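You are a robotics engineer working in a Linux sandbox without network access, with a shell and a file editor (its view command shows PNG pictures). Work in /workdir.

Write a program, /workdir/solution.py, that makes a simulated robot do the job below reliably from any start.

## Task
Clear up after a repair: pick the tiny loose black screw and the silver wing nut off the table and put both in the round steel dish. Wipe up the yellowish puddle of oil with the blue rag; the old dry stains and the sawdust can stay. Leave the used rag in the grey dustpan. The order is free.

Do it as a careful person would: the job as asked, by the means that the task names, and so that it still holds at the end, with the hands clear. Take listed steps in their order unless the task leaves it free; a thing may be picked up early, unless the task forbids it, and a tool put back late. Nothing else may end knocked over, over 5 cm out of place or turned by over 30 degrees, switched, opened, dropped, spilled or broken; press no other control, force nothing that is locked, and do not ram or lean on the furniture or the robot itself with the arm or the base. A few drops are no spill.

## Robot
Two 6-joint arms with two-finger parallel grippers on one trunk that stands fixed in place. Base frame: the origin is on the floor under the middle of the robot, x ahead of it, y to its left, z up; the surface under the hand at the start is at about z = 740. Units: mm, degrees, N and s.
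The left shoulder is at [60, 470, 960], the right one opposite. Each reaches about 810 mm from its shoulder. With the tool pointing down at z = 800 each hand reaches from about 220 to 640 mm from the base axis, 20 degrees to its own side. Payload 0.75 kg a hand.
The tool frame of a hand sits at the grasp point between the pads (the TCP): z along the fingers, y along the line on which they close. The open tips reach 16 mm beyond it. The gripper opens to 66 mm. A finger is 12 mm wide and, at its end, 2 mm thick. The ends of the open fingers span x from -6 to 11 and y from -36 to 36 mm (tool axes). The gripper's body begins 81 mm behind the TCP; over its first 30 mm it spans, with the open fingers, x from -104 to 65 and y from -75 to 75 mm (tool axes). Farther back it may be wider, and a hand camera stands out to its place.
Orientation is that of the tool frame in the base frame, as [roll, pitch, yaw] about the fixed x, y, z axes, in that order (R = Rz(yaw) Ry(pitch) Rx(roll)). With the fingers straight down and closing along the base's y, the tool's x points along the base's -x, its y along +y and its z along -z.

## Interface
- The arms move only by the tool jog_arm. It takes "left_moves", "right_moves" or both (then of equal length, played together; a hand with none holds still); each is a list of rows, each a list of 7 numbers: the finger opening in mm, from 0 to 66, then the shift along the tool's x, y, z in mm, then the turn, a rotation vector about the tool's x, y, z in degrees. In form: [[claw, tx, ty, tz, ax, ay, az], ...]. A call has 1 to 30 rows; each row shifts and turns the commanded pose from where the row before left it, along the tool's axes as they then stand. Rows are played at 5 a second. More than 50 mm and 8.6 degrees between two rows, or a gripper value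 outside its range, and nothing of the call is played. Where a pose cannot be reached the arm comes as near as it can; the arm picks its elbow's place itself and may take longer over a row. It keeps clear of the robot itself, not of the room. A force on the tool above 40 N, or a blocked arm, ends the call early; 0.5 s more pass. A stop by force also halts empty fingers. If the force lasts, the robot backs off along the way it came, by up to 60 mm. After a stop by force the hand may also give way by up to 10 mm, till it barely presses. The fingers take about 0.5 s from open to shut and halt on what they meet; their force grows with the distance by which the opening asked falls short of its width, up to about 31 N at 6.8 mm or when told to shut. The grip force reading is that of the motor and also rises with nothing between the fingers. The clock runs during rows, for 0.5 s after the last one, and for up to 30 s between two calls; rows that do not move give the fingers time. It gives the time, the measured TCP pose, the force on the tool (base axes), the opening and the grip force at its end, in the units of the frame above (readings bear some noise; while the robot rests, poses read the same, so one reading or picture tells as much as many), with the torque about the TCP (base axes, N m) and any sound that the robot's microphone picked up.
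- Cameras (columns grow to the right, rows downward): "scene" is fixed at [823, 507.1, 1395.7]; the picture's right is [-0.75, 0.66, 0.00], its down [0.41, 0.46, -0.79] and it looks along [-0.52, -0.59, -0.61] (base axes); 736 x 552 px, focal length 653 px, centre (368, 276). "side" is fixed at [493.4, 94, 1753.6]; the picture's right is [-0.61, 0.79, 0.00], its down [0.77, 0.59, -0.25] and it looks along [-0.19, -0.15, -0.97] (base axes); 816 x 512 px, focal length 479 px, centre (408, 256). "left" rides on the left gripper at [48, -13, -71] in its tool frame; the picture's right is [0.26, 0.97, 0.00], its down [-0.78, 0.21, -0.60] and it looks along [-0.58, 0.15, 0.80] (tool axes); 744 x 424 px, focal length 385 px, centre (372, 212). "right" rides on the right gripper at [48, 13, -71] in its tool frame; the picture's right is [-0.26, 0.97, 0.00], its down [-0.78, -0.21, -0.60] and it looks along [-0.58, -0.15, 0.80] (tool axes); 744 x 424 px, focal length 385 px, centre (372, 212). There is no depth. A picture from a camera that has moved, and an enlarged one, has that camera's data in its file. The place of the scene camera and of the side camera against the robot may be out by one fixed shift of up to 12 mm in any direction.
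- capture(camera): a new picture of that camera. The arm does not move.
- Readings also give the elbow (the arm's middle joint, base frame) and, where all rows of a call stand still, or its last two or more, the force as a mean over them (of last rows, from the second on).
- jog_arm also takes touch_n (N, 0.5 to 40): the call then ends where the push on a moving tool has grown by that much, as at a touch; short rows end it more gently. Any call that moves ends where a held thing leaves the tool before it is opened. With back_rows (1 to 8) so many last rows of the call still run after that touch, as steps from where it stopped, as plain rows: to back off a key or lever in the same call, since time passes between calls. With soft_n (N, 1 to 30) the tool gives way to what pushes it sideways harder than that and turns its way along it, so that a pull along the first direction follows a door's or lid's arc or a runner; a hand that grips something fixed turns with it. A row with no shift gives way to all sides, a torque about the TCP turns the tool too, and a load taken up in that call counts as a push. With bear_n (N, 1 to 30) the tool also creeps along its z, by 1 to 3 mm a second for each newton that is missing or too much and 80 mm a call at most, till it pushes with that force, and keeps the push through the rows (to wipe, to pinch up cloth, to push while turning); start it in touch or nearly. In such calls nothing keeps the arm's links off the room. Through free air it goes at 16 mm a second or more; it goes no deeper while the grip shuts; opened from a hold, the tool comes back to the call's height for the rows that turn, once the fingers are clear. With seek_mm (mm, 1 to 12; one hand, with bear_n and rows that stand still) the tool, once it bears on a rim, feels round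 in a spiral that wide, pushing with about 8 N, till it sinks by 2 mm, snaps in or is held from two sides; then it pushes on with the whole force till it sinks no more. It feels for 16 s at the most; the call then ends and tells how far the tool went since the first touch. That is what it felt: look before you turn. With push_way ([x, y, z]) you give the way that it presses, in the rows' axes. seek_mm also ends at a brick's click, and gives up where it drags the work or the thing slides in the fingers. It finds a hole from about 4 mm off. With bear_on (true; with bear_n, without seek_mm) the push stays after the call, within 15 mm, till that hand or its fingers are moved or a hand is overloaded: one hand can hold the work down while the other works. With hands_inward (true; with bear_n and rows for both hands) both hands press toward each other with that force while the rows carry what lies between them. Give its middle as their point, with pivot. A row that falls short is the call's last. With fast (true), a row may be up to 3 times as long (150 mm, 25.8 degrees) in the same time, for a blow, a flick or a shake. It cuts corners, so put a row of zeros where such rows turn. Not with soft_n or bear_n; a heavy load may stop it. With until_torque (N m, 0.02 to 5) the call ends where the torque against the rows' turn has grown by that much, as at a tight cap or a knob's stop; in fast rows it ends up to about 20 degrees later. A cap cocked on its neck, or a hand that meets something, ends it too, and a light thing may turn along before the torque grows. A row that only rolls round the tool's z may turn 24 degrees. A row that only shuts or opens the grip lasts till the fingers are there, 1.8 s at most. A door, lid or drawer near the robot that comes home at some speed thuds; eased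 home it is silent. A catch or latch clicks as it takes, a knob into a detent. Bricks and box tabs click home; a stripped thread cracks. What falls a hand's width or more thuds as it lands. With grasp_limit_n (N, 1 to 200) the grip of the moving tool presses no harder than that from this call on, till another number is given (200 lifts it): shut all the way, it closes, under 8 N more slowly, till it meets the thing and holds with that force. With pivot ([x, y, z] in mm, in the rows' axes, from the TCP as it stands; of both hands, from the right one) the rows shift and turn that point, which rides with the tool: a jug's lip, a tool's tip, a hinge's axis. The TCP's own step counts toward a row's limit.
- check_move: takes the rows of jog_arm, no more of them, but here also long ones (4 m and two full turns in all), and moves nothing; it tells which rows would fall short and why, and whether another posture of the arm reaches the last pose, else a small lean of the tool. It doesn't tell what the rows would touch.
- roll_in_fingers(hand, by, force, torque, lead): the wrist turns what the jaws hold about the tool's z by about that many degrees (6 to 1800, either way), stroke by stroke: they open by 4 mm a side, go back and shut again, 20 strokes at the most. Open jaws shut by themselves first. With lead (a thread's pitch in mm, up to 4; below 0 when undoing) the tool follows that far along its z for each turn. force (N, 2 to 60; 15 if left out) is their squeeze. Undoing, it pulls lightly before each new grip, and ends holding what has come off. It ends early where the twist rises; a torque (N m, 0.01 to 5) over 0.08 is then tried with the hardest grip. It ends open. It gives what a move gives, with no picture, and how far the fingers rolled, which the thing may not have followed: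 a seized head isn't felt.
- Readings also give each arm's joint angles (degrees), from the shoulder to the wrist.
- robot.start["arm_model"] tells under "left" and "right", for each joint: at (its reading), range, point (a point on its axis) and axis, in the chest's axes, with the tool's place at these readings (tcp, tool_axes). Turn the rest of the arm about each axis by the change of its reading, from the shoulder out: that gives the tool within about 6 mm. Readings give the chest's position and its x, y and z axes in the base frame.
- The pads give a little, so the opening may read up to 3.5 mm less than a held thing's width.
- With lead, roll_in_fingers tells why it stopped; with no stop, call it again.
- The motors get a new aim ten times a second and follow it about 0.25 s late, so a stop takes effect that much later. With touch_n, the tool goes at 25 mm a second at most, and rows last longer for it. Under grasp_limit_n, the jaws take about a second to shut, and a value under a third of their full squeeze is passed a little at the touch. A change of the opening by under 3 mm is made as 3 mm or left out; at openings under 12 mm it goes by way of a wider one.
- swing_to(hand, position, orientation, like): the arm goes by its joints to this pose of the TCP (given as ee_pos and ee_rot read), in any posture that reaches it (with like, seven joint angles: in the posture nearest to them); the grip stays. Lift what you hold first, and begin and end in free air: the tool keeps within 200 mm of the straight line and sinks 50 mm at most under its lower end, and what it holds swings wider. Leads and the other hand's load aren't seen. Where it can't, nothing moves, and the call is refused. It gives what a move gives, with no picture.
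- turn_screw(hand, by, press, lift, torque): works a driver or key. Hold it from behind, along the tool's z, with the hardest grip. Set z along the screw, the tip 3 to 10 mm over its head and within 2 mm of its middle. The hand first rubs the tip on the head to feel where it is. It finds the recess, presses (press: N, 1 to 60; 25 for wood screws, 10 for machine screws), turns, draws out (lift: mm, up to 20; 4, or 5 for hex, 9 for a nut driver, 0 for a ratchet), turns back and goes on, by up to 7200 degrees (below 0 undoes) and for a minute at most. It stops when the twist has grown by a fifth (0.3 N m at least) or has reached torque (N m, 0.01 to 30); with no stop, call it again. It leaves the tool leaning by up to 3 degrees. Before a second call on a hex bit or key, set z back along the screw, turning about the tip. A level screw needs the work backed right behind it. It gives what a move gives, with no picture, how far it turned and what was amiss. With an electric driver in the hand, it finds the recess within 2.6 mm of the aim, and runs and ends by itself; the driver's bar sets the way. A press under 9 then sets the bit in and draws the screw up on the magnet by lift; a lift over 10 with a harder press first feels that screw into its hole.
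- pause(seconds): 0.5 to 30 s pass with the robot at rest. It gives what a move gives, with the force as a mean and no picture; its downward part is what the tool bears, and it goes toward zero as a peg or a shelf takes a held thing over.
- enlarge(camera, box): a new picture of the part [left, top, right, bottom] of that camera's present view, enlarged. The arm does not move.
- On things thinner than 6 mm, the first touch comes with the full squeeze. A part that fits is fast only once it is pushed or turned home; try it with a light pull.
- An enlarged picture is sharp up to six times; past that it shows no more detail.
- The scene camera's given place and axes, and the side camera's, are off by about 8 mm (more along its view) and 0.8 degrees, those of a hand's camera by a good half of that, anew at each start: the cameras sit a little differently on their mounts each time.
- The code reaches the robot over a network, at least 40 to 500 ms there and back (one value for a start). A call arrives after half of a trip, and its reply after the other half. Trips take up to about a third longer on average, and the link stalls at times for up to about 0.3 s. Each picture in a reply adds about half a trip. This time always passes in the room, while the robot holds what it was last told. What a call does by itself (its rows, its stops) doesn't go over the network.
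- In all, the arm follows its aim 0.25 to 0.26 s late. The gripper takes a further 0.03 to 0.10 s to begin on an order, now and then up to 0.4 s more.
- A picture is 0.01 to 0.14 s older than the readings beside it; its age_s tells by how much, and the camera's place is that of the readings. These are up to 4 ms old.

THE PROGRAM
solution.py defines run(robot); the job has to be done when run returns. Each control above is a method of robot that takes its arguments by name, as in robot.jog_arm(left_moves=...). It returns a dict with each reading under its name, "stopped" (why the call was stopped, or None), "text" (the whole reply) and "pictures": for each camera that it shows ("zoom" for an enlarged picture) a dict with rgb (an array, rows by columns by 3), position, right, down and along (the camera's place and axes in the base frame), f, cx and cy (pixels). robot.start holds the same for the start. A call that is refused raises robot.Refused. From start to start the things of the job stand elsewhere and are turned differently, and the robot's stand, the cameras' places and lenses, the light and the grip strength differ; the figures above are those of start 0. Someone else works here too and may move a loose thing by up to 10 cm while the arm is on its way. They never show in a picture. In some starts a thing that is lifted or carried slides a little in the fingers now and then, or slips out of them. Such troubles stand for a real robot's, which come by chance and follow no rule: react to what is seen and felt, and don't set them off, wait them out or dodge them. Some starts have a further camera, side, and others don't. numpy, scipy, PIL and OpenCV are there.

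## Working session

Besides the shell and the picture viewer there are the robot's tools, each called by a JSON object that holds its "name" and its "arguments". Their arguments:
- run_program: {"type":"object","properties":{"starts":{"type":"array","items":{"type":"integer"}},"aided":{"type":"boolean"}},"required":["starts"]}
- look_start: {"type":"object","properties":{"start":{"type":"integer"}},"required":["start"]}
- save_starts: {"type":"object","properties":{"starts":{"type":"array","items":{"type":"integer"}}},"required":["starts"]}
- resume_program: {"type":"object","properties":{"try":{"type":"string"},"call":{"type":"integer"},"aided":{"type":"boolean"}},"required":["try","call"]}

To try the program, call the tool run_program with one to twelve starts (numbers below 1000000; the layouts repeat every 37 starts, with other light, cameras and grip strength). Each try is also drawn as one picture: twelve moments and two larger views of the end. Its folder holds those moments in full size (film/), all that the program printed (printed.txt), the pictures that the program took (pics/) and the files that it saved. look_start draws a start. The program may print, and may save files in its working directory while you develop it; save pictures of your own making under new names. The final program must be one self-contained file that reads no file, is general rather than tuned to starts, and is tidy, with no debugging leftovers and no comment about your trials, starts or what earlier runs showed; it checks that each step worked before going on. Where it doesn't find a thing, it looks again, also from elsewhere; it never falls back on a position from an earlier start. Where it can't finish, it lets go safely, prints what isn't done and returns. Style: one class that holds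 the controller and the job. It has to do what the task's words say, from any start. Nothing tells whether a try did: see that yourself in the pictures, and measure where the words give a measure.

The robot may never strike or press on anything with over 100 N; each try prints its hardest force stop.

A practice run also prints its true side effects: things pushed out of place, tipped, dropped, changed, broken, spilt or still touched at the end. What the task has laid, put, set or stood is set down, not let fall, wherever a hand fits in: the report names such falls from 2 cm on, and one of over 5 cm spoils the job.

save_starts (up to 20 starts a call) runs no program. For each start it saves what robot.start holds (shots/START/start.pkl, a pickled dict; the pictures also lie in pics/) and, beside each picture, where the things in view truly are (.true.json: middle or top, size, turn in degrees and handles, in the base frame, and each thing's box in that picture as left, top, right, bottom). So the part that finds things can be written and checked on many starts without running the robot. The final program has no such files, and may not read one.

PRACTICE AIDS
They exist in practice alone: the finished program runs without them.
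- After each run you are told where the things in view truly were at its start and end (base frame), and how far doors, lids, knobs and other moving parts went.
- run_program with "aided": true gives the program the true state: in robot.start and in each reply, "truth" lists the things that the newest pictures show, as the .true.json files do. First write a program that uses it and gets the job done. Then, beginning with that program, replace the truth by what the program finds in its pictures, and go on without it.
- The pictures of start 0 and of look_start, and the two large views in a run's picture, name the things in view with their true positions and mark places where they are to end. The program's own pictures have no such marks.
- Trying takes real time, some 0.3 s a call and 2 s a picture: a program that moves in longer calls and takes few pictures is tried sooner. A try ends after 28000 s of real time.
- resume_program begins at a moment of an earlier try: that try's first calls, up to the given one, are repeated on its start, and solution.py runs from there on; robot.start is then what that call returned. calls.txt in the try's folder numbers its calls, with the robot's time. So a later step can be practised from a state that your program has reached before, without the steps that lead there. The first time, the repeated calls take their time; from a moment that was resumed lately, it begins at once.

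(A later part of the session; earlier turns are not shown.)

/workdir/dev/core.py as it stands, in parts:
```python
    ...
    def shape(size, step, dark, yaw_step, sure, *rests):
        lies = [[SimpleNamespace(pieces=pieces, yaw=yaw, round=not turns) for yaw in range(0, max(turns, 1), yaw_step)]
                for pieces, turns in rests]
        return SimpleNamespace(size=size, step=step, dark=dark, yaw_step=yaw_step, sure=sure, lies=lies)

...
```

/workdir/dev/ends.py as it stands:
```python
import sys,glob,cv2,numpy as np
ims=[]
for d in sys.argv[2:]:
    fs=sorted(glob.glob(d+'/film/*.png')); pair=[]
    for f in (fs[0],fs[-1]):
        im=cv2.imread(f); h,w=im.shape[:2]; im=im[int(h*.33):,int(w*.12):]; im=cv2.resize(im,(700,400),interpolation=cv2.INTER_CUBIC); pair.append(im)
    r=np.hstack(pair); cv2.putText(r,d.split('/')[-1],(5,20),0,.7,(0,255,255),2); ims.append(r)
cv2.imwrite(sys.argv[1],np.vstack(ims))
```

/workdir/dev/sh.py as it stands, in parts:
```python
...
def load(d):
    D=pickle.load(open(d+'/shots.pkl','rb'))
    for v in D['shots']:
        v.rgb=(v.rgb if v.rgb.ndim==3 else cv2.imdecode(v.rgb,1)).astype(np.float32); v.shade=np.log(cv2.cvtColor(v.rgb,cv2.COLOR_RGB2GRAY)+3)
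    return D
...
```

{"name": "run_program", "arguments": {"starts": [119395,56482,714693,244658,795753,438018]}}

```text
start 119395: the program ran to its end; ended at 347 s after 334 calls; force stops 0; side effects: none; picture: runs/040_start119395/film.png
truly, at the start (base frame, mm): hex socket screw middle [247.0, -265.0, 748.0], turned -144.0 degrees; steel parts dish middle [595.0, -37.0, 761.0], turned -76.0 degrees; wing nut middle [588.0, -160.0, 750.0], turned -95.0 degrees; shop rag middle [647.0, 187.0, 751.0], its own corners [[675.0, 214.0, 741.0], [747.0, 154.0, 741.0], [656.0, 79.0, 765.0], [529.0, 230.0, 741.0]], 54% lying open; dustpan top [380.0, 290.0, 745.0], turned 90.0 degrees; dustpan middle [380.0, 252.0, 772.0], turned 90.0 degrees
truly, at the end (base frame, mm): hex socket screw middle [578.0, -27.0, 758.0], turned -27.0 degrees; steel parts dish middle [595.0, -37.0, 761.0], turned -76.0 degrees; wing nut middle [617.0, -55.0, 764.0], turned -132.0 degrees; shop rag middle [376.0, 308.0, 755.0], its own corners [[363.0, 309.0, 745.0], [452.0, 331.0, 746.0], [315.0, 240.0, 748.0], [344.0, 335.0, 750.0]], 24% lying open; dustpan top [380.0, 290.0, 745.0], turned 90.0 degrees; lid middle [600.0, 420.0, 899.0], turned -90.0 degrees; dustpan middle [380.0, 252.0, 772.0], turned 90.0 degrees; paint tin middle [600.0, 420.0, 818.0], turned -90.0 degrees
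truly, parts that move: multimeter dial turns from -60 (shut) to 60 (open) degrees: -60 at the start, -60 to -60 on the way, -60 at the end; degreaser bottle trigger turns from 0 (shut) to 20 (open) degrees: -0 at the start, -0 to -0 on the way, -0 at the end
Done.

start 56482: the program ran to its end; ended at 283 s after 272 calls; force stops 0; side effects: none; picture: runs/040_start56482/film.png
truly, at the start (base frame, mm): steel parts dish middle [483.0, 13.0, 761.0], turned 95.0 degrees; wing nut middle [520.0, -119.0, 750.0], turned -137.0 degrees; shop rag middle [597.0, 237.0, 751.0], its own corners [[625.0, 264.0, 741.0], [697.0, 204.0, 741.0], [606.0, 129.0, 765.0], [479.0, 280.0, 741.0]], 54% lying open; dustpan top [313.0, 375.0, 745.0], turned -80.0 degrees; multimeter dial middle [636.0, -290.0, 779.0], turned to -60.0 degrees (shut -60.0, open 60.0); dustpan middle [306.0, 412.0, 772.0], turned -80.0 degrees; multimeter middle [650.0, -290.0, 757.0], turned -90.0 degrees; lid middle [550.0, 470.0, 899.0], turned -90.0 degrees
truly, at the end (base frame, mm): hex socket screw middle [502.0, -5.0, 758.0], turned 114.0 degrees; steel parts dish middle [483.0, 13.0, 761.0], turned 95.0 degrees; wing nut middle [520.0, 21.0, 764.0], turned -127.0 degrees; shop rag middle [318.0, 396.0, 757.0], its own corners [[299.0, 402.0, 744.0], [338.0, 430.0, 745.0], [289.0, 350.0, 746.0], [228.0, 405.0, 745.0]], 20% lying open; dustpan top [313.0, 375.0, 745.0], turned -80.0 degrees; lid middle [550.0, 470.0, 899.0], turned -90.0 degrees; dustpan middle [306.0, 412.0, 772.0], turned -80.0 degrees; paint tin middle [550.0, 470.0, 818.0], turned -90.0 degrees
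truly, parts that move: multimeter dial turns from -60 (shut) to 60 (open) degrees: -60 at the start, -60 to -60 on the way, -60 at the end; degreaser bottle trigger turns from 0 (shut) to 20 (open) degrees: -0 at the start, -0 to -0 on the way, -0 at the end
Done.

start 714693: the program ran to its end; ended at 446 s after 333 calls; force stops 0; side effects: none; picture: runs/040_start714693/film.png
truly, at the start (base frame, mm): hex socket screw middle [352.0, -138.0, 748.0], turned -180.0 degrees; steel parts dish middle [594.0, 54.0, 761.0], turned 90.0 degrees; wing nut middle [474.0, -9.0, 750.0], turned 8.0 degrees; shop rag middle [647.0, 287.0, 751.0], its own corners [[675.0, 314.0, 741.0], [747.0, 254.0, 741.0], [656.0, 179.0, 765.0], [529.0, 330.0, 741.0]], 54% lying open; dustpan top [343.0, 386.0, 745.0], turned -103.0 degrees; dustpan middle [352.0, 423.0, 772.0], turned -103.0 degrees; lid middle [600.0, 520.0, 899.0], turned -90.0 degrees; nine-volt battery middle [700.0, -100.0, 764.0], turned -76.0 degrees; paint tin middle [600.0, 520.0, 818.0], turned -90.0 degrees; nine-volt battery middle [710.0, -50.0, 764.0], turned -111.0 degrees; multimeter dial middle [686.0, -240.0, 779.0], turned to -60.0 degrees (shut -60.0, open 60.0)
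truly, at the end (base frame, mm): hex socket screw middle [579.0, 36.0, 758.0], turned -145.0 degrees; steel parts dish middle [594.0, 54.0, 761.0], turned 90.0 degrees; wing nut middle [613.0, 70.0, 764.0], turned -43.0 degrees; shop rag middle [345.0, 385.0, 758.0], its own corners [[355.0, 396.0, 744.0], [388.0, 401.0, 745.0], [315.0, 350.0, 745.0], [279.0, 351.0, 746.0]], 18% lying open; dustpan top [344.0, 386.0, 745.0], turned -103.0 degrees; dustpan middle [352.0, 423.0, 772.0], turned -103.0 degrees; lid middle [600.0, 520.0, 899.0], turned -90.0 degrees; paint tin middle [600.0, 520.0, 818.0], turned -90.0 degrees
truly, parts that move: multimeter dial turns from -60 (shut) to 60 (open) degrees: -60 at the start, -60 to -60 on the way, -60 at the end; degreaser bottle trigger turns from 0 (shut) to 20 (open) degrees: -0 at the start, -0 to -0 on the way, -0 at the end
Done.

start 244658: the program ran to its end; ended at 305 s after 280 calls; force stops 0; side effects: none; picture: runs/040_start244658/film.png
truly, at the start (base frame, mm): hex socket screw middle [229.0, -139.0, 748.0], turned -20.0 degrees; steel parts dish middle [459.0, -109.0, 761.0], turned -87.0 degrees; wing nut middle [352.0, -78.0, 750.0], turned -138.0 degrees; shop rag middle [597.0, 237.0, 751.0], its own corners [[625.0, 264.0, 741.0], [697.0, 204.0, 741.0], [606.0, 129.0, 765.0], [479.0, 280.0, 741.0]], 54% lying open; dustpan top [320.0, 404.0, 745.0], turned -94.0 degrees; lid middle [550.0, 470.0, 899.0], turned -90.0 degrees; dustpan middle [323.0, 442.0, 772.0], turned -94.0 degrees; paint tin middle [550.0, 470.0, 818.0], turned -90.0 degrees; nine-volt battery middle [650.0, -150.0, 764.0], turned -76.0 degrees; nine-volt battery middle [660.0, -100.0, 764.0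], turned -111.0 degrees; multimeter dial middle [636.0, -290.0, 779.0], turned to -60.0 degrees (shut -60.0, open 60.0); multimeter middle [650.0, -290.0, 757.0], turned -90.0 degrees
truly, at the end (base frame, mm): hex socket screw middle [449.0, -89.0, 758.0], turned 131.0 degrees; steel parts dish middle [459.0, -109.0, 761.0], turned -87.0 degrees; wing nut middle [476.0, -132.0, 764.0], turned -122.0 degrees; shop rag middle [322.0, 405.0, 754.0], its own corners [[318.0, 460.0, 744.0], [407.0, 405.0, 745.0], [260.0, 346.0, 748.0], [223.0, 394.0, 746.0]], 32% lying open; dustpan top [320.0, 404.0, 745.0], turned -94.0 degrees; lid middle [550.0, 470.0, 899.0], turned -90.0 degrees; dustpan middle [323.0, 442.0, 772.0], turned -94.0 degrees; paint tin middle [550.0, 470.0, 818.0], turned -90.0 degrees
truly, parts that move: multimeter dial turns from -60 (shut) to 60 (open) degrees: -60 at the start, -60 to -60 on the way, -60 at the end; degreaser bottle trigger turns from 0 (shut) to 20 (open) degrees: -0 at the start, -0 to -0 on the way, -0 at the end
Done.

start 795753: the program ran to its end; ended at 341 s after 324 calls; force stops 0; side effects: none; picture: runs/040_start795753/film.png
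truly, at the start (base frame, mm): hex socket screw middle [457.0, -223.0, 748.0], turned -174.0 degrees; steel parts dish middle [583.0, -68.0, 761.0], turned 80.0 degrees; wing nut middle [432.0, -83.0, 750.0], turned 137.0 degrees; shop rag middle [647.0, 237.0, 751.0], its own corners [[675.0, 264.0, 741.0], [747.0, 204.0, 741.0], [656.0, 128.0, 765.0], [530.0, 280.0, 741.0]], 54% lying open; dustpan top [344.0, 342.0, 745.0], turned -104.0 degrees; dustpan middle [353.0, 379.0, 772.0], turned -104.0 degrees; multimeter dial middle [686.0, -290.0, 779.0], turned to -60.0 degrees (shut -60.0, open 60.0); nine-volt battery middle [700.0, -150.0, 764.0], turned -76.0 degrees; nine-volt battery middle [710.0, -100.0, 764.0], turned -111.0 degrees; multimeter middle [700.0, -290.0, 757.0], turned -90.0 degrees
truly, at the end (base frame, mm): hex socket screw middle [569.0, -55.0, 758.0], turned -178.0 degrees; steel parts dish middle [583.0, -68.0, 761.0], turned 80.0 degrees; wing nut middle [616.0, -68.0, 764.0], turned 39.0 degrees; shop rag middle [347.0, 361.0, 758.0], its own corners [[393.0, 405.0, 745.0], [374.0, 337.0, 745.0], [322.0, 339.0, 745.0], [286.0, 338.0, 747.0]], 22% lying open; dustpan top [344.0, 342.0, 745.0], turned -104.0 degrees; lid middle [600.0, 470.0, 899.0], turned -90.0 degrees; dustpan middle [353.0, 379.0, 772.0], turned -104.0 degrees; paint tin middle [600.0, 470.0, 818.0], turned -90.0 degrees
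truly, parts that move: multimeter dial turns from -60 (shut) to 60 (open) degrees: -60 at the start, -60 to -60 on the way, -60 at the end; degreaser bottle trigger turns from 0 (shut) to 20 (open) degrees: -0 at the start, -0 to -0 on the way, -0 at the end
Done.

start 438018: the program ran to its end; ended at 403 s after 300 calls; force stops 0; side effects: none; picture: runs/040_start438018/film.png
truly, at the start (base frame, mm): hex socket screw middle [360.0, -255.0, 748.0], turned -104.0 degrees; steel parts dish middle [493.0, -60.0, 761.0], turned -16.0 degrees; wing nut middle [369.0, -106.0, 750.0], turned 110.0 degrees; shop rag middle [597.0, 237.0, 751.0], its own corners [[625.0, 264.0, 741.0], [697.0, 204.0, 741.0], [606.0, 129.0, 765.0], [479.0, 280.0, 741.0]], 54% lying open; dustpan top [330.0, 340.0, 745.0], turned 90.0 degrees; dustpan middle [330.0, 302.0, 772.0], turned 90.0 degrees; lid middle [550.0, 470.0, 899.0], turned -90.0 degrees; paint tin middle [550.0, 470.0, 818.0], turned -90.0 degrees
truly, at the end (base frame, mm): hex socket screw middle [454.0, -59.0, 758.0], turned 61.0 degrees; steel parts dish middle [493.0, -60.0, 761.0], turned -16.0 degrees; wing nut middle [491.0, -93.0, 764.0], turned 81.0 degrees; shop rag middle [327.0, 331.0, 757.0], its own corners [[333.0, 356.0, 745.0], [355.0, 368.0, 746.0], [288.0, 269.0, 748.0], [290.0, 381.0, 745.0]], 21% lying open; dustpan top [330.0, 340.0, 745.0], turned 90.0 degrees; lid middle [550.0, 470.0, 899.0], turned -90.0 degrees; dustpan middle [330.0, 302.0, 772.0], turned 90.0 degrees; paint tin middle [550.0, 470.0, 818.0], turned -90.0 degrees
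truly, parts that move: multimeter dial turns from -60 (shut) to 60 (open) degrees: -60 at the start, -60 to -60 on the way, -60 at the end; degreaser bottle trigger turns from 0 (shut) to 20 (open) degrees: -0 at the start, -0 to -0 on the way, -0 at the end
Done.
```

```bash
cd /workdir; export OMP_NUM_THREADS=1 OPENBLAS_NUM_THREADS=1; R="runs/040_start119395 runs/040_start56482 runs/040_start714693 runs/040_start244658 runs/040_start795753 runs/040_start438018"; python dev/oil3.py view/c.png $R; python dev/ends.py view/a.png runs/040_start119395 runs/040_start56482 runs/040_start714693; python dev/ends.py view/b.png runs/040_start244658 runs/040_start795753 runs/040_start438018; cat dev/hand.py
```

```text
import sys,glob,json,cv2,numpy as np
d=sys.argv[1]; fs=sorted(glob.glob(d+'/pics/*.png'),key=lambda f:int(f.split('/')[-1].split('_')[0])); T={l.split()[0]:l.split()[1] for l in open(d+'/calls.txt') if l.split()[0].isdigit()}
ims=[]
for f in fs[4:]:
    j=json.load(open(f[:-4]+'.json'))
    if j['position'][2]<935:
        im=cv2.imread(f); s=min(300/im.shape[1],220/im.shape[0]); im=cv2.resize(im,None,fx=s,fy=s,interpolation=cv2.INTER_AREA); t=np.zeros((220,300,3),np.uint8); t[:im.shape[0],:im.shape[1]]=im[:220,:300]
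        cv2.putText(t,f.split('/')[-1][:3]+' %s'%np.round(j['position']).astype(int),(3,14),0,.45,(0,0,255),1); ims.append(t)
print(len(ims)); ims+=[0*ims[0]]*(-len(ims)%5)
cv2.imwrite(sys.argv[2],np.vstack([np.hstack(ims[i:i+5]) for i in range(0,len(ims),5)]))
```

View /workdir/view/c.png

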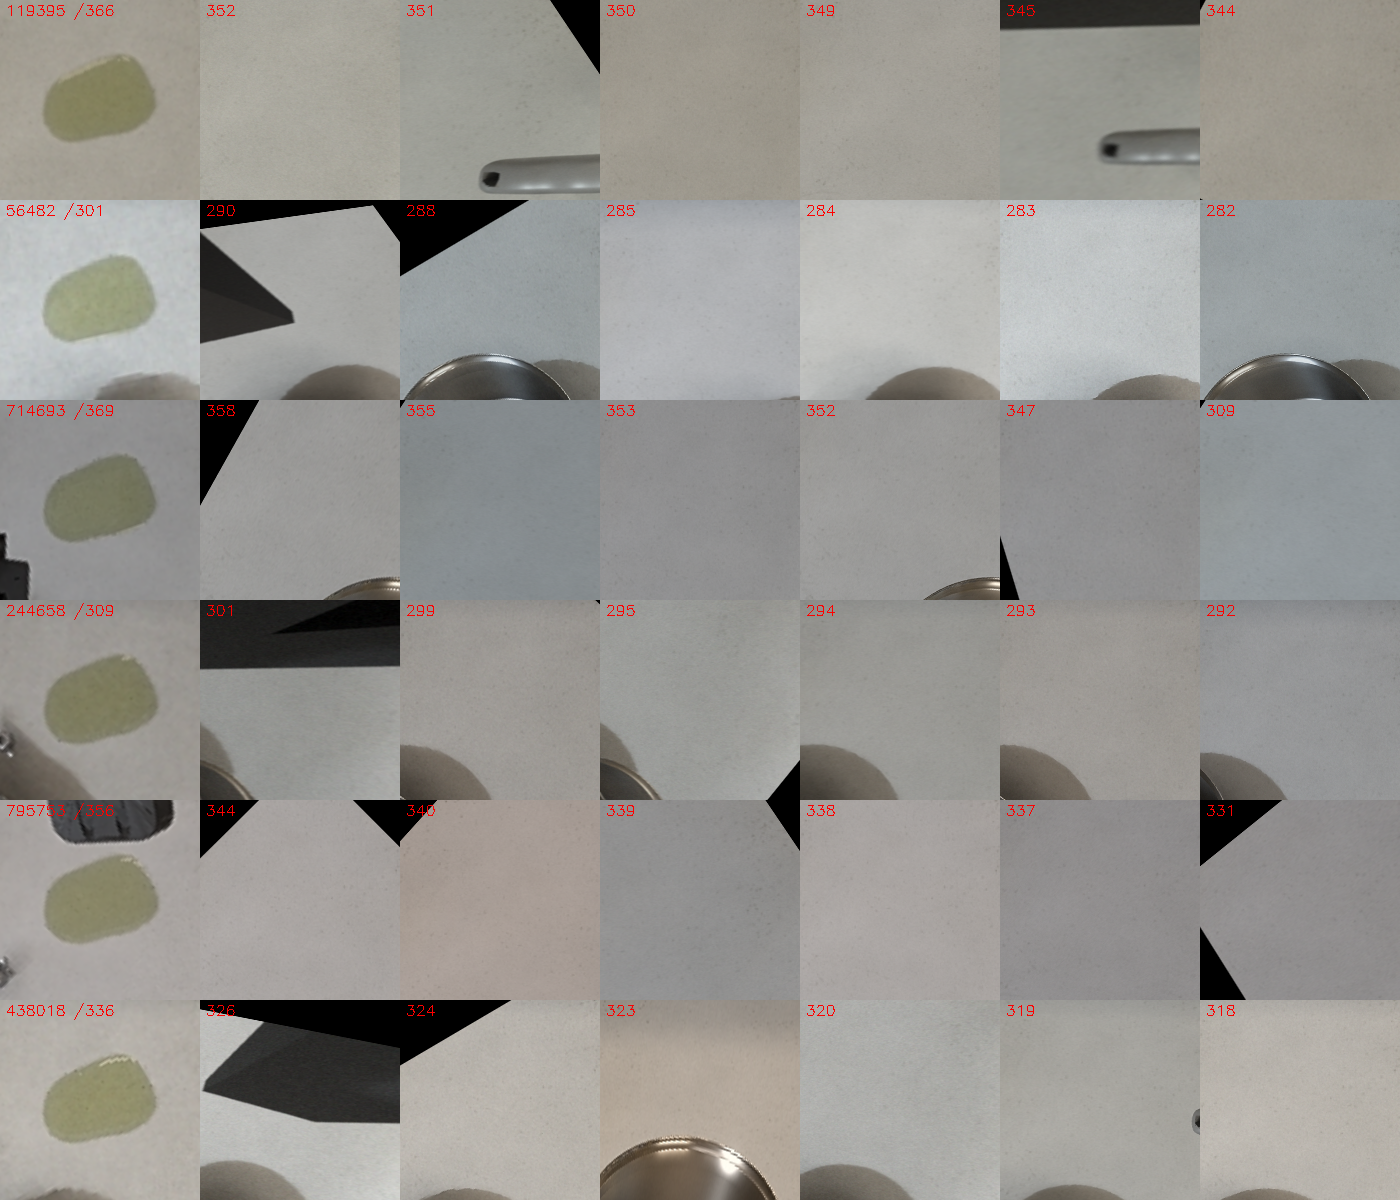

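View /workdir/view/a.png

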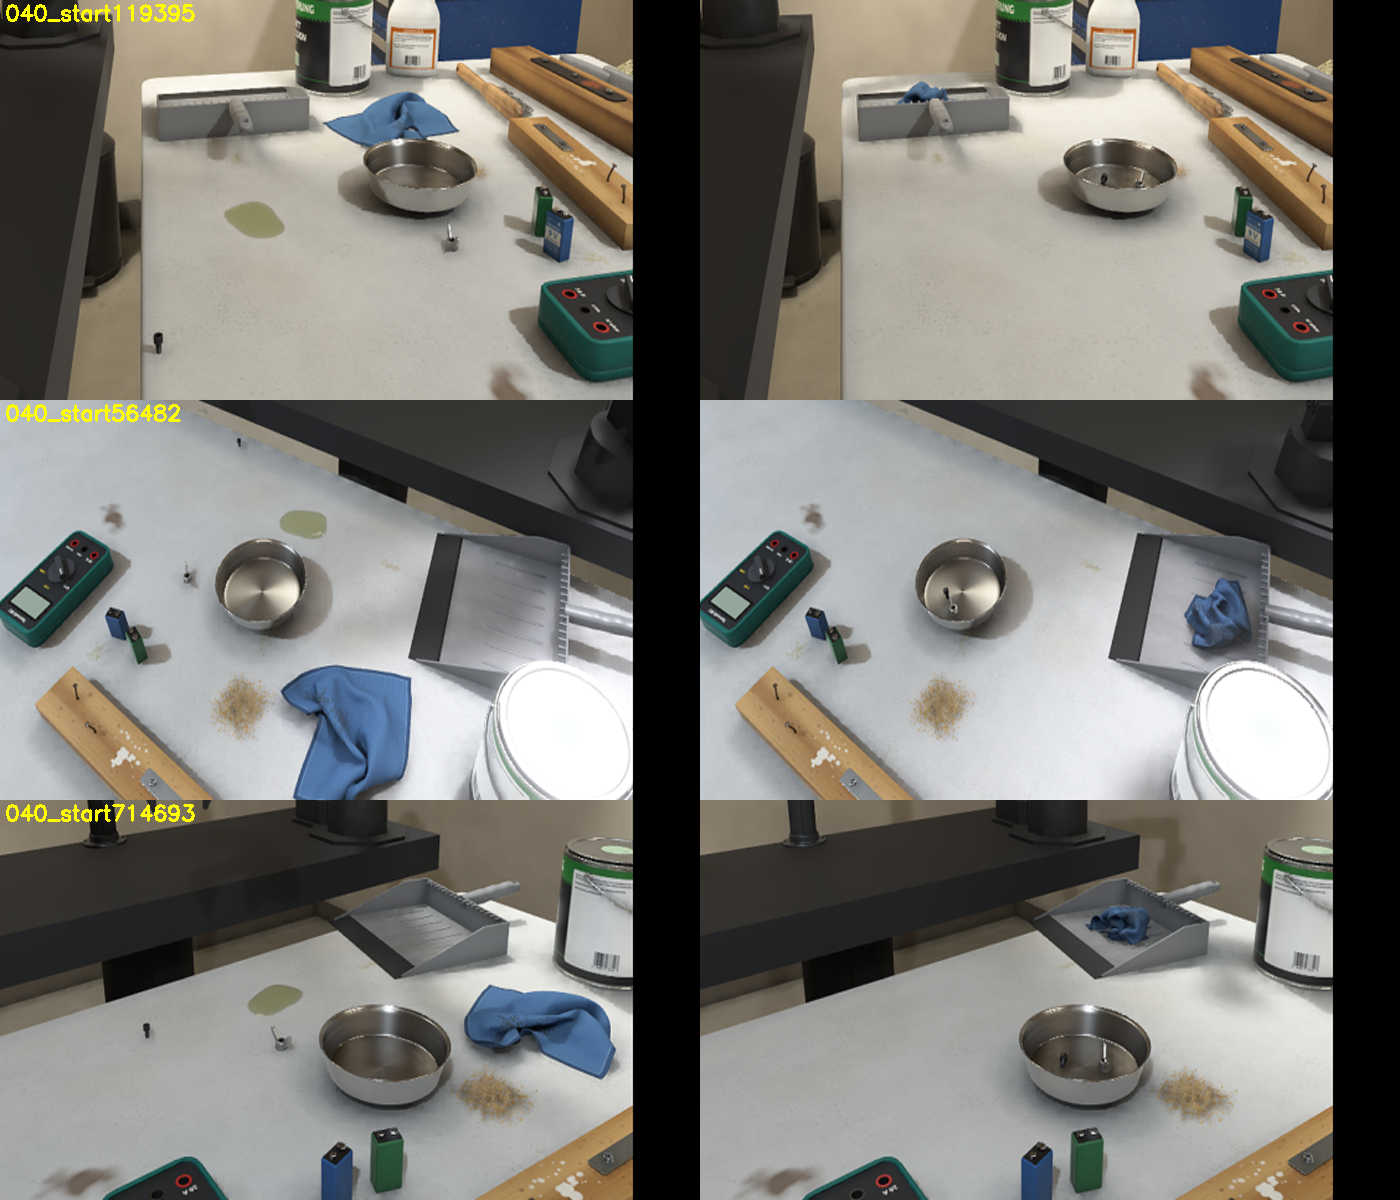

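View /workdir/view/b.png

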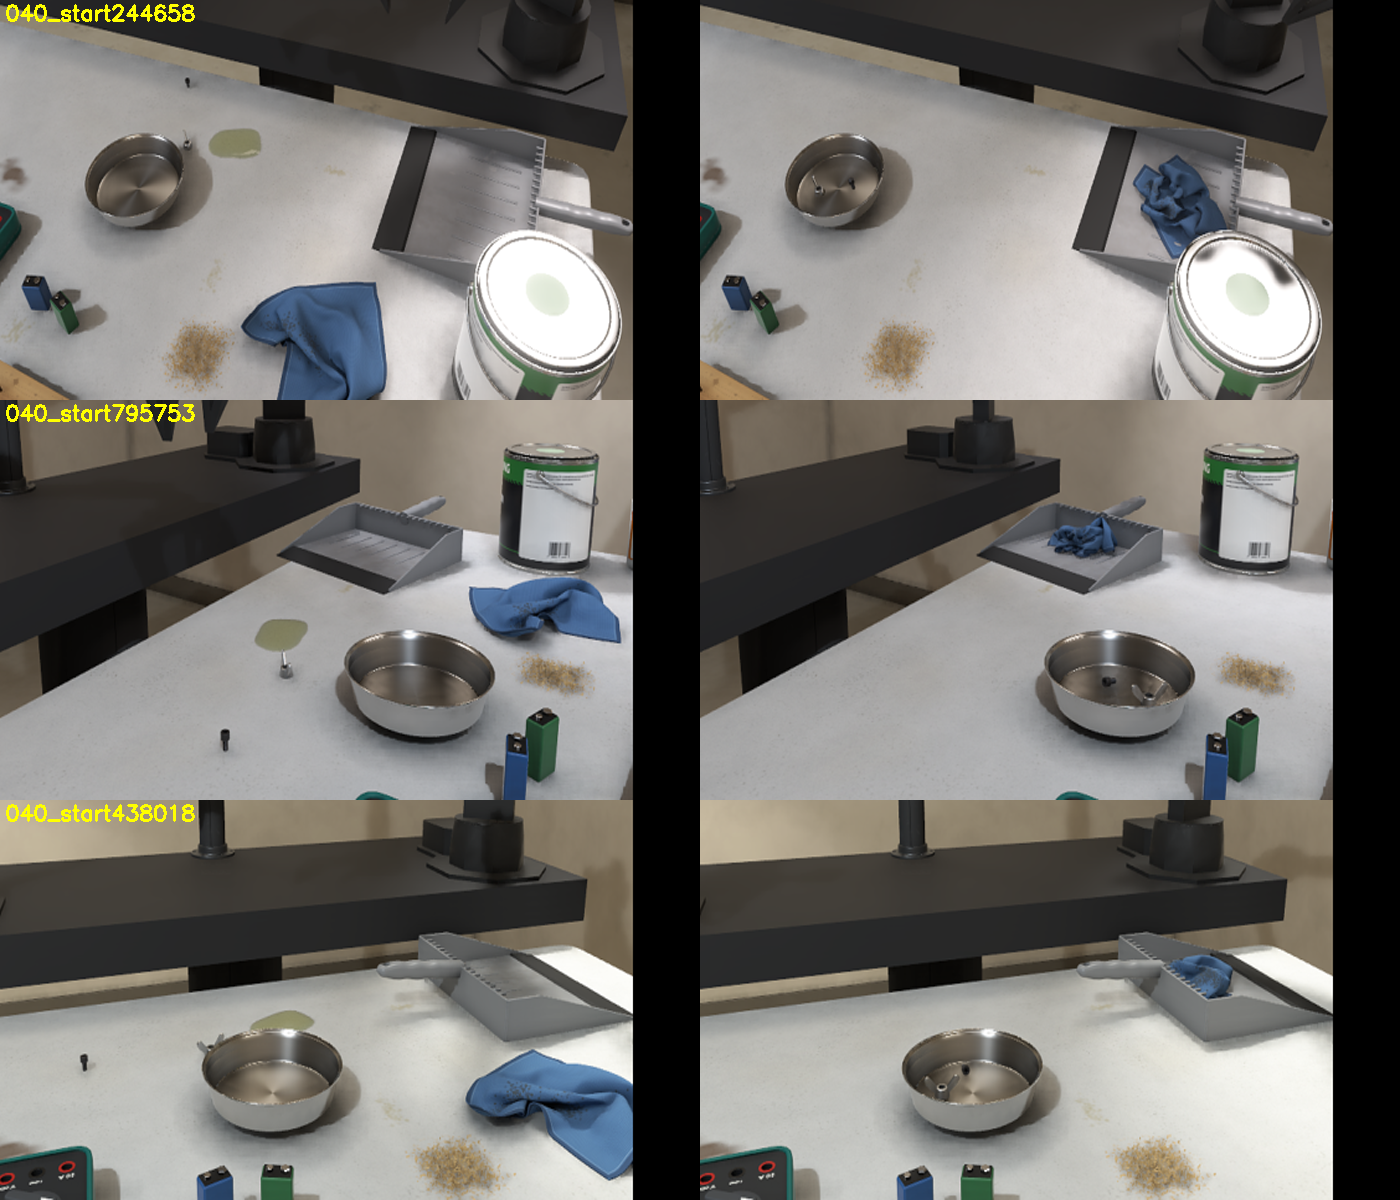

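{"name": "run_program", "arguments": {"starts": [591212,235979,625087,699319,782590,847280,611771,35563]}}

```text
start 591212: the program ran to its end; ended at 269 s after 243 calls; force stops 0; side effects: none; picture: runs/041_start591212/film.png
truly, at the start (base frame, mm): steel parts dish middle [602.0, -89.0, 761.0], turned 0.0 degrees; wing nut middle [374.0, -179.0, 750.0], turned -56.0 degrees; shop rag middle [597.0, 137.0, 751.0], its own corners [[625.0, 164.0, 741.0], [697.0, 104.0, 741.0], [606.0, 29.0, 765.0], [479.0, 180.0, 741.0]], 54% lying open; dustpan top [316.0, 353.0, 745.0], turned 78.0 degrees; multimeter dial middle [636.0, -390.0, 779.0], turned to -60.0 degrees (shut -60.0, open 60.0); multimeter middle [650.0, -390.0, 757.0], turned -90.0 degrees; dustpan middle [308.0, 316.0, 772.0], turned 78.0 degrees; lid middle [550.0, 370.0, 899.0], turned -90.0 degrees; nine-volt battery middle [650.0, -250.0, 764.0], turned -76.0 degrees
truly, at the end (base frame, mm): hex socket screw middle [587.0, -69.0, 758.0], turned -83.0 degrees; steel parts dish middle [602.0, -89.0, 761.0], turned 0.0 degrees; wing nut middle [617.0, -106.0, 764.0], turned -135.0 degrees; shop rag middle [309.0, 356.0, 755.0], its own corners [[294.0, 342.0, 746.0], [328.0, 359.0, 746.0], [302.0, 275.0, 745.0], [280.0, 385.0, 745.0]], 23% lying open; dustpan top [316.0, 353.0, 745.0], turned 78.0 degrees; lid middle [550.0, 370.0, 899.0], turned -90.0 degrees; dustpan middle [308.0, 316.0, 772.0], turned 78.0 degrees; paint tin middle [550.0, 370.0, 818.0], turned -90.0 degrees
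truly, parts that move: multimeter dial turns from -60 (shut) to 60 (open) degrees: -60 at the start, -60 to -60 on the way, -60 at the end; degreaser bottle trigger turns from 0 (shut) to 20 (open) degrees: -0 at the start, -0 to -0 on the way, -0 at the end
Done.

start 235979: the program ran to its end; ended at 305 s after 253 calls; force stops 0; side effects: none; picture: runs/041_start235979/film.png
truly, at the start (base frame, mm): hex socket screw middle [309.0, -147.0, 748.0], turned -175.0 degrees; steel parts dish middle [567.0, 29.0, 761.0], turned -164.0 degrees; wing nut middle [370.0, -83.0, 750.0], turned -52.0 degrees; shop rag middle [597.0, 237.0, 751.0], its own corners [[625.0, 264.0, 741.0], [697.0, 204.0, 741.0], [606.0, 129.0, 765.0], [479.0, 280.0, 741.0]], 54% lying open; dustpan top [334.0, 407.0, 745.0], turned -90.0 degrees; dustpan middle [334.0, 445.0, 772.0], turned -90.0 degrees; lid middle [550.0, 470.0, 899.0], turned -90.0 degrees; paint tin middle [550.0, 470.0, 818.0], turned -90.0 degrees; nine-volt battery middle [650.0, -150.0, 764.0], turned -76.0 degrees; nine-volt battery middle [660.0, -100.0, 764.0], turned -111.0 degrees; multimeter dial middle [636.0, -290.0, 779.0], turned to -60.0 degrees (shut -60.0, open 60.0)
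truly, at the end (base frame, mm): hex socket screw middle [565.0, -13.0, 758.0], turned 159.0 degrees; steel parts dish middle [566.0, 29.0, 761.0], turned -165.0 degrees; wing nut middle [564.0, 33.0, 759.0], turned -175.0 degrees; shop rag middle [346.0, 390.0, 757.0], its own corners [[361.0, 470.0, 744.0], [394.0, 373.0, 745.0], [325.0, 372.0, 745.0], [282.0, 395.0, 747.0]], 20% lying open; dustpan top [334.0, 407.0, 745.0], turned -90.0 degrees; lid middle [550.0, 470.0, 899.0], turned -90.0 degrees; dustpan middle [334.0, 445.0, 772.0], turned -90.0 degrees; paint tin middle [550.0, 470.0, 818.0], turned -90.0 degrees
truly, parts that move: multimeter dial turns from -60 (shut) to 60 (open) degrees: -60 at the start, -60 to -60 on the way, -60 at the end; degreaser bottle trigger turns from 0 (shut) to 20 (open) degrees: -0 at the start, -0 to -0 on the way, -0 at the end
Done.

start 625087: the program ran to its end; ended at 537 s after 361 calls; force stops 0; side effects: none; picture: runs/041_start625087/film.png
truly, at the start (base frame, mm): hex socket screw middle [472.0, -167.0, 748.0], turned -46.0 degrees; steel parts dish middle [642.0, 76.0, 761.0], turned 90.0 degrees; wing nut middle [575.0, -72.0, 750.0], turned -179.0 degrees; shop rag middle [647.0, 287.0, 751.0], its own corners [[675.0, 314.0, 741.0], [747.0, 254.0, 741.0], [656.0, 178.0, 765.0], [530.0, 330.0, 741.0]], 54% lying open; dustpan top [331.0, 412.0, 745.0], turned -101.0 degrees; dustpan middle [338.0, 449.0, 772.0], turned -101.0 degrees; lid middle [600.0, 520.0, 899.0], turned -90.0 degrees; nine-volt battery middle [700.0, -100.0, 764.0], turned -76.0 degrees; nine-volt battery middle [710.0, -50.0, 764.0], turned -111.0 degrees; multimeter dial middle [686.0, -240.0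, 779.0], turned to -60.0 degrees (shut -60.0, open 60.0)
truly, at the end (base frame, mm): hex socket screw middle [632.0, 53.0, 758.0], turned -159.0 degrees; steel parts dish middle [642.0, 75.0, 761.0], turned 90.0 degrees; wing nut middle [665.0, 90.0, 764.0], turned -45.0 degrees; shop rag middle [330.0, 428.0, 758.0], its own corners [[321.0, 462.0, 744.0], [385.0, 434.0, 744.0], [320.0, 372.0, 745.0], [302.0, 465.0, 756.0]], 22% lying open; dustpan top [331.0, 412.0, 745.0], turned -101.0 degrees; dustpan middle [338.0, 449.0, 772.0], turned -101.0 degrees; lid middle [600.0, 520.0, 899.0], turned -90.0 degrees; paint tin middle [600.0, 520.0, 818.0], turned -90.0 degrees
truly, parts that move: multimeter dial turns from -60 (shut) to 60 (open) degrees: -60 at the start, -60 to -60 on the way, -60 at the end; degreaser bottle trigger turns from 0 (shut) to 20 (open) degrees: -0 at the start, -0 to -0 on the way, -0 at the end
Done.

start 699319: the program ran to its end; ended at 469 s after 351 calls; force stops 0; side effects: none; picture: runs/041_start699319/film.png
truly, at the start (base frame, mm): hex socket screw middle [423.0, -202.0, 748.0], turned -156.0 degrees; steel parts dish middle [470.0, -11.0, 761.0], turned -3.0 degrees; wing nut middle [280.0, -159.0, 750.0], turned -40.0 degrees; shop rag middle [597.0, 187.0, 751.0], its own corners [[625.0, 214.0, 741.0], [697.0, 154.0, 741.0], [606.0, 78.0, 765.0], [479.0, 230.0, 741.0]], 54% lying open; dustpan top [330.0, 290.0, 745.0], turned 90.0 degrees; dustpan middle [330.0, 252.0, 772.0], turned 90.0 degrees; lid middle [550.0, 420.0, 899.0], turned -90.0 degrees; paint tin middle [550.0, 420.0, 818.0], turned -90.0 degrees
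truly, at the end (base frame, mm): hex socket screw middle [452.0, 4.0, 758.0], turned 165.0 degrees; steel parts dish middle [470.0, -11.0, 761.0], turned -3.0 degrees; wing nut middle [486.0, -27.0, 764.0], turned 46.0 degrees; shop rag middle [337.0, 293.0, 757.0], its own corners [[333.0, 332.0, 745.0], [387.0, 253.0, 745.0], [309.0, 267.0, 745.0], [275.0, 351.0, 747.0]], 20% lying open; dustpan top [330.0, 290.0, 745.0], turned 90.0 degrees; lid middle [550.0, 420.0, 899.0], turned -90.0 degrees; paint tin middle [550.0, 420.0, 818.0], turned -90.0 degrees; dustpan middle [330.0, 252.0, 772.0], turned 90.0 degrees
truly, parts that move: multimeter dial turns from -60 (shut) to 60 (open) degrees: -60 at the start, -60 to -60 on the way, -60 at the end; degreaser bottle trigger turns from 0 (shut) to 20 (open) degrees: -0 at the start, -0 to -0 on the way, -0 at the end
Done.

start 782590: the program ran to its end; ended at 417 s after 292 calls; force stops 0; side effects: none; picture: runs/041_start782590/film.png
truly, at the start (base frame, mm): hex socket screw middle [251.0, -250.0, 748.0], turned -19.0 degrees; steel parts dish middle [552.0, -73.0, 761.0], turned -104.0 degrees; wing nut middle [439.0, -81.0, 750.0], turned -87.0 degrees; shop rag middle [597.0, 137.0, 751.0], its own corners [[625.0, 164.0, 741.0], [697.0, 104.0, 741.0], [606.0, 28.0, 765.0], [479.0, 180.0, 741.0]], 54% lying open; dustpan top [320.0, 249.0, 745.0], turned -87.0 degrees; dustpan middle [318.0, 287.0, 772.0], turned -87.0 degrees; lid middle [550.0, 370.0, 899.0], turned -90.0 degrees; paint tin middle [550.0, 370.0, 818.0], turned -90.0 degrees
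truly, at the end (base frame, mm): hex socket screw middle [528.0, -57.0, 758.0], turned -2.0 degrees; steel parts dish middle [552.0, -73.0, 761.0], turned -104.0 degrees; wing nut middle [570.0, -90.0, 764.0], turned -141.0 degrees; shop rag middle [320.0, 251.0, 757.0], its own corners [[319.0, 292.0, 744.0], [374.0, 249.0, 746.0], [272.0, 231.0, 751.0], [248.0, 268.0, 746.0]], 22% lying open; dustpan top [320.0, 249.0, 745.0], turned -87.0 degrees; lid middle [550.0, 370.0, 899.0], turned -90.0 degrees; paint tin middle [550.0, 370.0, 818.0], turned -90.0 degrees; dustpan middle [318.0, 287.0, 772.0], turned -87.0 degrees; multimeter dial middle [636.0, -390.0, 779.0], turned to -60.0 degrees (shut -60.0, open 60.0)
truly, parts that move: multimeter dial turns from -60 (shut) to 60 (open) degrees: -60 at the start, -60 to -60 on the way, -60 at the end; degreaser bottle trigger turns from 0 (shut) to 20 (open) degrees: -0 at the start, -0 to -0 on the way, -0 at the end
Done.

start 847280: the program ran to its end; ended at 437 s after 390 calls; force stops 0; side effects: none; picture: runs/041_start847280/film.png
truly, at the start (base frame, mm): hex socket screw middle [444.0, -286.0, 748.0], turned -42.0 degrees; steel parts dish middle [651.0, -120.0, 761.0], turned 106.0 degrees; wing nut middle [402.0, -233.0, 750.0], turned 10.0 degrees; shop rag middle [647.0, 87.0, 751.0], its own corners [[675.0, 114.0, 741.0], [747.0, 54.0, 741.0], [656.0, -22.0, 765.0], [529.0, 130.0, 741.0]], 54% lying open; dustpan top [345.0, 326.0, 745.0], turned 96.0 degrees; lid middle [600.0, 320.0, 899.0], turned -90.0 degrees; dustpan middle [350.0, 288.0, 772.0], turned 96.0 degrees; paint tin middle [600.0, 320.0, 818.0], turned -90.0 degrees
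truly, at the end (base frame, mm): hex socket screw middle [655.0, -89.0, 758.0], turned 117.0 degrees; steel parts dish middle [651.0, -120.0, 761.0], turned 106.0 degrees; wing nut middle [677.0, -132.0, 764.0], turned 44.0 degrees; shop rag middle [342.0, 328.0, 756.0], its own corners [[325.0, 302.0, 750.0], [344.0, 332.0, 745.0], [306.0, 284.0, 744.0], [289.0, 361.0, 745.0]], 19% lying open; dustpan top [345.0, 326.0, 745.0], turned 96.0 degrees; dustpan middle [350.0, 288.0, 772.0], turned 96.0 degrees; lid middle [600.0, 320.0, 899.0], turned -90.0 degrees; paint tin middle [600.0, 320.0, 818.0], turned -90.0 degrees
truly, parts that move: degreaser bottle trigger turns from 0 (shut) to 20 (open) degrees: -0 at the start, -0 to -0 on the way, -0 at the end; multimeter dial turns from -60 (shut) to 60 (open) degrees: -60 at the start, -60 to -60 on the way, -60 at the end
Done.

start 611771: the program ran to its end; ended at 327 s after 310 calls; force stops 0; side effects: none; picture: runs/041_start611771/film.png
truly, at the start (base frame, mm): hex socket screw middle [279.0, -270.0, 748.0], turned -20.0 degrees; steel parts dish middle [534.0, -6.0, 761.0], turned 94.0 degrees; wing nut middle [472.0, -121.0, 750.0], turned -171.0 degrees; shop rag middle [647.0, 187.0, 751.0], its own corners [[675.0, 214.0, 741.0], [747.0, 154.0, 741.0], [656.0, 78.0, 765.0], [529.0, 230.0, 741.0]], 54% lying open; dustpan top [353.0, 243.0, 745.0], turned -84.0 degrees; dustpan middle [349.0, 280.0, 772.0], turned -84.0 degrees; lid middle [600.0, 420.0, 899.0], turned -90.0 degrees; paint tin middle [600.0, 420.0, 818.0], turned -90.0 degrees
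truly, at the end (base frame, mm): hex socket screw middle [520.0, 3.0, 758.0], turned -7.0 degrees; steel parts dish middle [534.0, -6.0, 761.0], turned 94.0 degrees; wing nut middle [570.0, -2.0, 764.0], turned -139.0 degrees; shop rag middle [351.0, 235.0, 757.0], its own corners [[331.0, 234.0, 745.0], [430.0, 270.0, 745.0], [365.0, 139.0, 749.0], [328.0, 280.0, 744.0]], 26% lying open; dustpan top [353.0, 243.0, 745.0], turned -84.0 degrees; lid middle [600.0, 420.0, 899.0], turned -90.0 degrees; dustpan middle [349.0, 280.0, 772.0], turned -84.0 degrees; paint tin middle [600.0, 420.0, 818.0], turned -90.0 degrees
truly, parts that move: multimeter dial turns from -60 (shut) to 60 (open) degrees: -60 at the start, -60 to -60 on the way, -60 at the end; degreaser bottle trigger turns from 0 (shut) to 20 (open) degrees: -0 at the start, -0 to -0 on the way, -0 at the end
Done.

start 35563: the program ran to its end; ended at 555 s after 364 calls; force stops 0; side effects: none; picture: runs/041_start35563/film.png
truly, at the start (base frame, mm): hex socket screw middle [444.0, -165.0, 748.0], turned 157.0 degrees; steel parts dish middle [582.0, -126.0, 761.0], turned -90.0 degrees; wing nut middle [398.0, -81.0, 750.0], turned 134.0 degrees; shop rag middle [647.0, 237.0, 751.0], its own corners [[675.0, 264.0, 741.0], [747.0, 204.0, 741.0], [656.0, 128.0, 765.0], [530.0, 280.0, 741.0]], 54% lying open; dustpan top [380.0, 340.0, 745.0], turned 90.0 degrees; dustpan middle [380.0, 302.0, 772.0], turned 90.0 degrees; nine-volt battery middle [700.0, -150.0, 764.0], turned -76.0 degrees; nine-volt battery middle [710.0, -100.0, 764.0], turned -111.0 degrees; multimeter dial middle [686.0, -290.0, 779.0], turned to -60.0 degrees (shut -60.0, open 60.0); lid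 middle [600.0, 470.0, 899.0], turned -90.0 degrees
truly, at the end (base frame, mm): hex socket screw middle [567.0, -109.0, 758.0], turned 136.0 degrees; steel parts dish middle [582.0, -126.0, 761.0], turned -90.0 degrees; wing nut middle [595.0, -144.0, 764.0], turned 31.0 degrees; shop rag middle [382.0, 334.0, 758.0], its own corners [[398.0, 389.0, 753.0], [398.0, 305.0, 745.0], [348.0, 306.0, 744.0], [314.0, 356.0, 745.0]], 24% lying open; dustpan top [380.0, 340.0, 745.0], turned 90.0 degrees; lid middle [600.0, 470.0, 899.0], turned -90.0 degrees; dustpan middle [380.0, 302.0, 772.0], turned 90.0 degrees; paint tin middle [600.0, 470.0, 818.0], turned -90.0 degrees
truly, parts that move: multimeter dial turns from -60 (shut) to 60 (open) degrees: -60 at the start, -60 to -60 on the way, -60 at the end; degreaser bottle trigger turns from 0 (shut) to 20 (open) degrees: -0 at the start, -0 to -0 on the way, -0 at the end
Done.
```

```bash
cd /workdir; export OMP_NUM_THREADS=1 OPENBLAS_NUM_THREADS=1; p=runs/041_start; python dev/oil3.py view/c.png ${p}591212 ${p}235979 ${p}625087 ${p}699319 ${p}782590 ${p}847280 ${p}611771 ${p}35563; python dev/ends.py view/a.png ${p}591212 ${p}235979 ${p}625087 ${p}699319; python dev/ends.py view/b.png ${p}782590 ${p}847280 ${p}611771 ${p}35563
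cat > dev/hand2.py <<'EOF'
import sys,glob,json,cv2,numpy as np
rows=[]
for d in sys.argv[2:]:
    fs=sorted(glob.glob(d+'/pics/*.png'),key=lambda f:int(f.split('/')[-1].split('_')[0])); ims=[]
    for f in fs[4:]:
        j=json.load(open(f[:-4]+'.json'))
        if j['position'][2]<935:
            im=cv2.imread(f); s=min(140/im.shape[1],130/im.shape[0]); im=cv2.resize(im,None,fx=s,fy=s,interpolation=cv2.INTER_AREA); t=np.zeros((130,140,3),np.uint8); t[:im.shape[0],:im.shape[1]]=im[:130,:140]
            cv2.putText(t,(d.split('start')[1] if not ims else f.split('/')[-1][:3]),(3,14),0,.5,(0,0,255),1); ims.append(t)
    print(d,len(ims)); ims+=[0*ims[0]]*(-len(ims)%11); rows+=[np.hstack(ims[i:i+11]) for i in range(0,len(ims),11)]
cv2.imwrite(sys.argv[1],np.vstack(rows))
EOF
python dev/hand2.py view/d.png runs/040_start*; python dev/hand2.py view/e.png runs/041_start*
```

```text
runs/040_start119395 10
runs/040_start244658 8
runs/040_start438018 8
runs/040_start56482 7
runs/040_start714693 11
runs/040_start795753 8
runs/041_start235979 7
runs/041_start35563 9
runs/041_start591212 7
runs/041_start611771 7
runs/041_start625087 12
runs/041_start699319 10
runs/041_start782590 7
runs/041_start847280 10
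```

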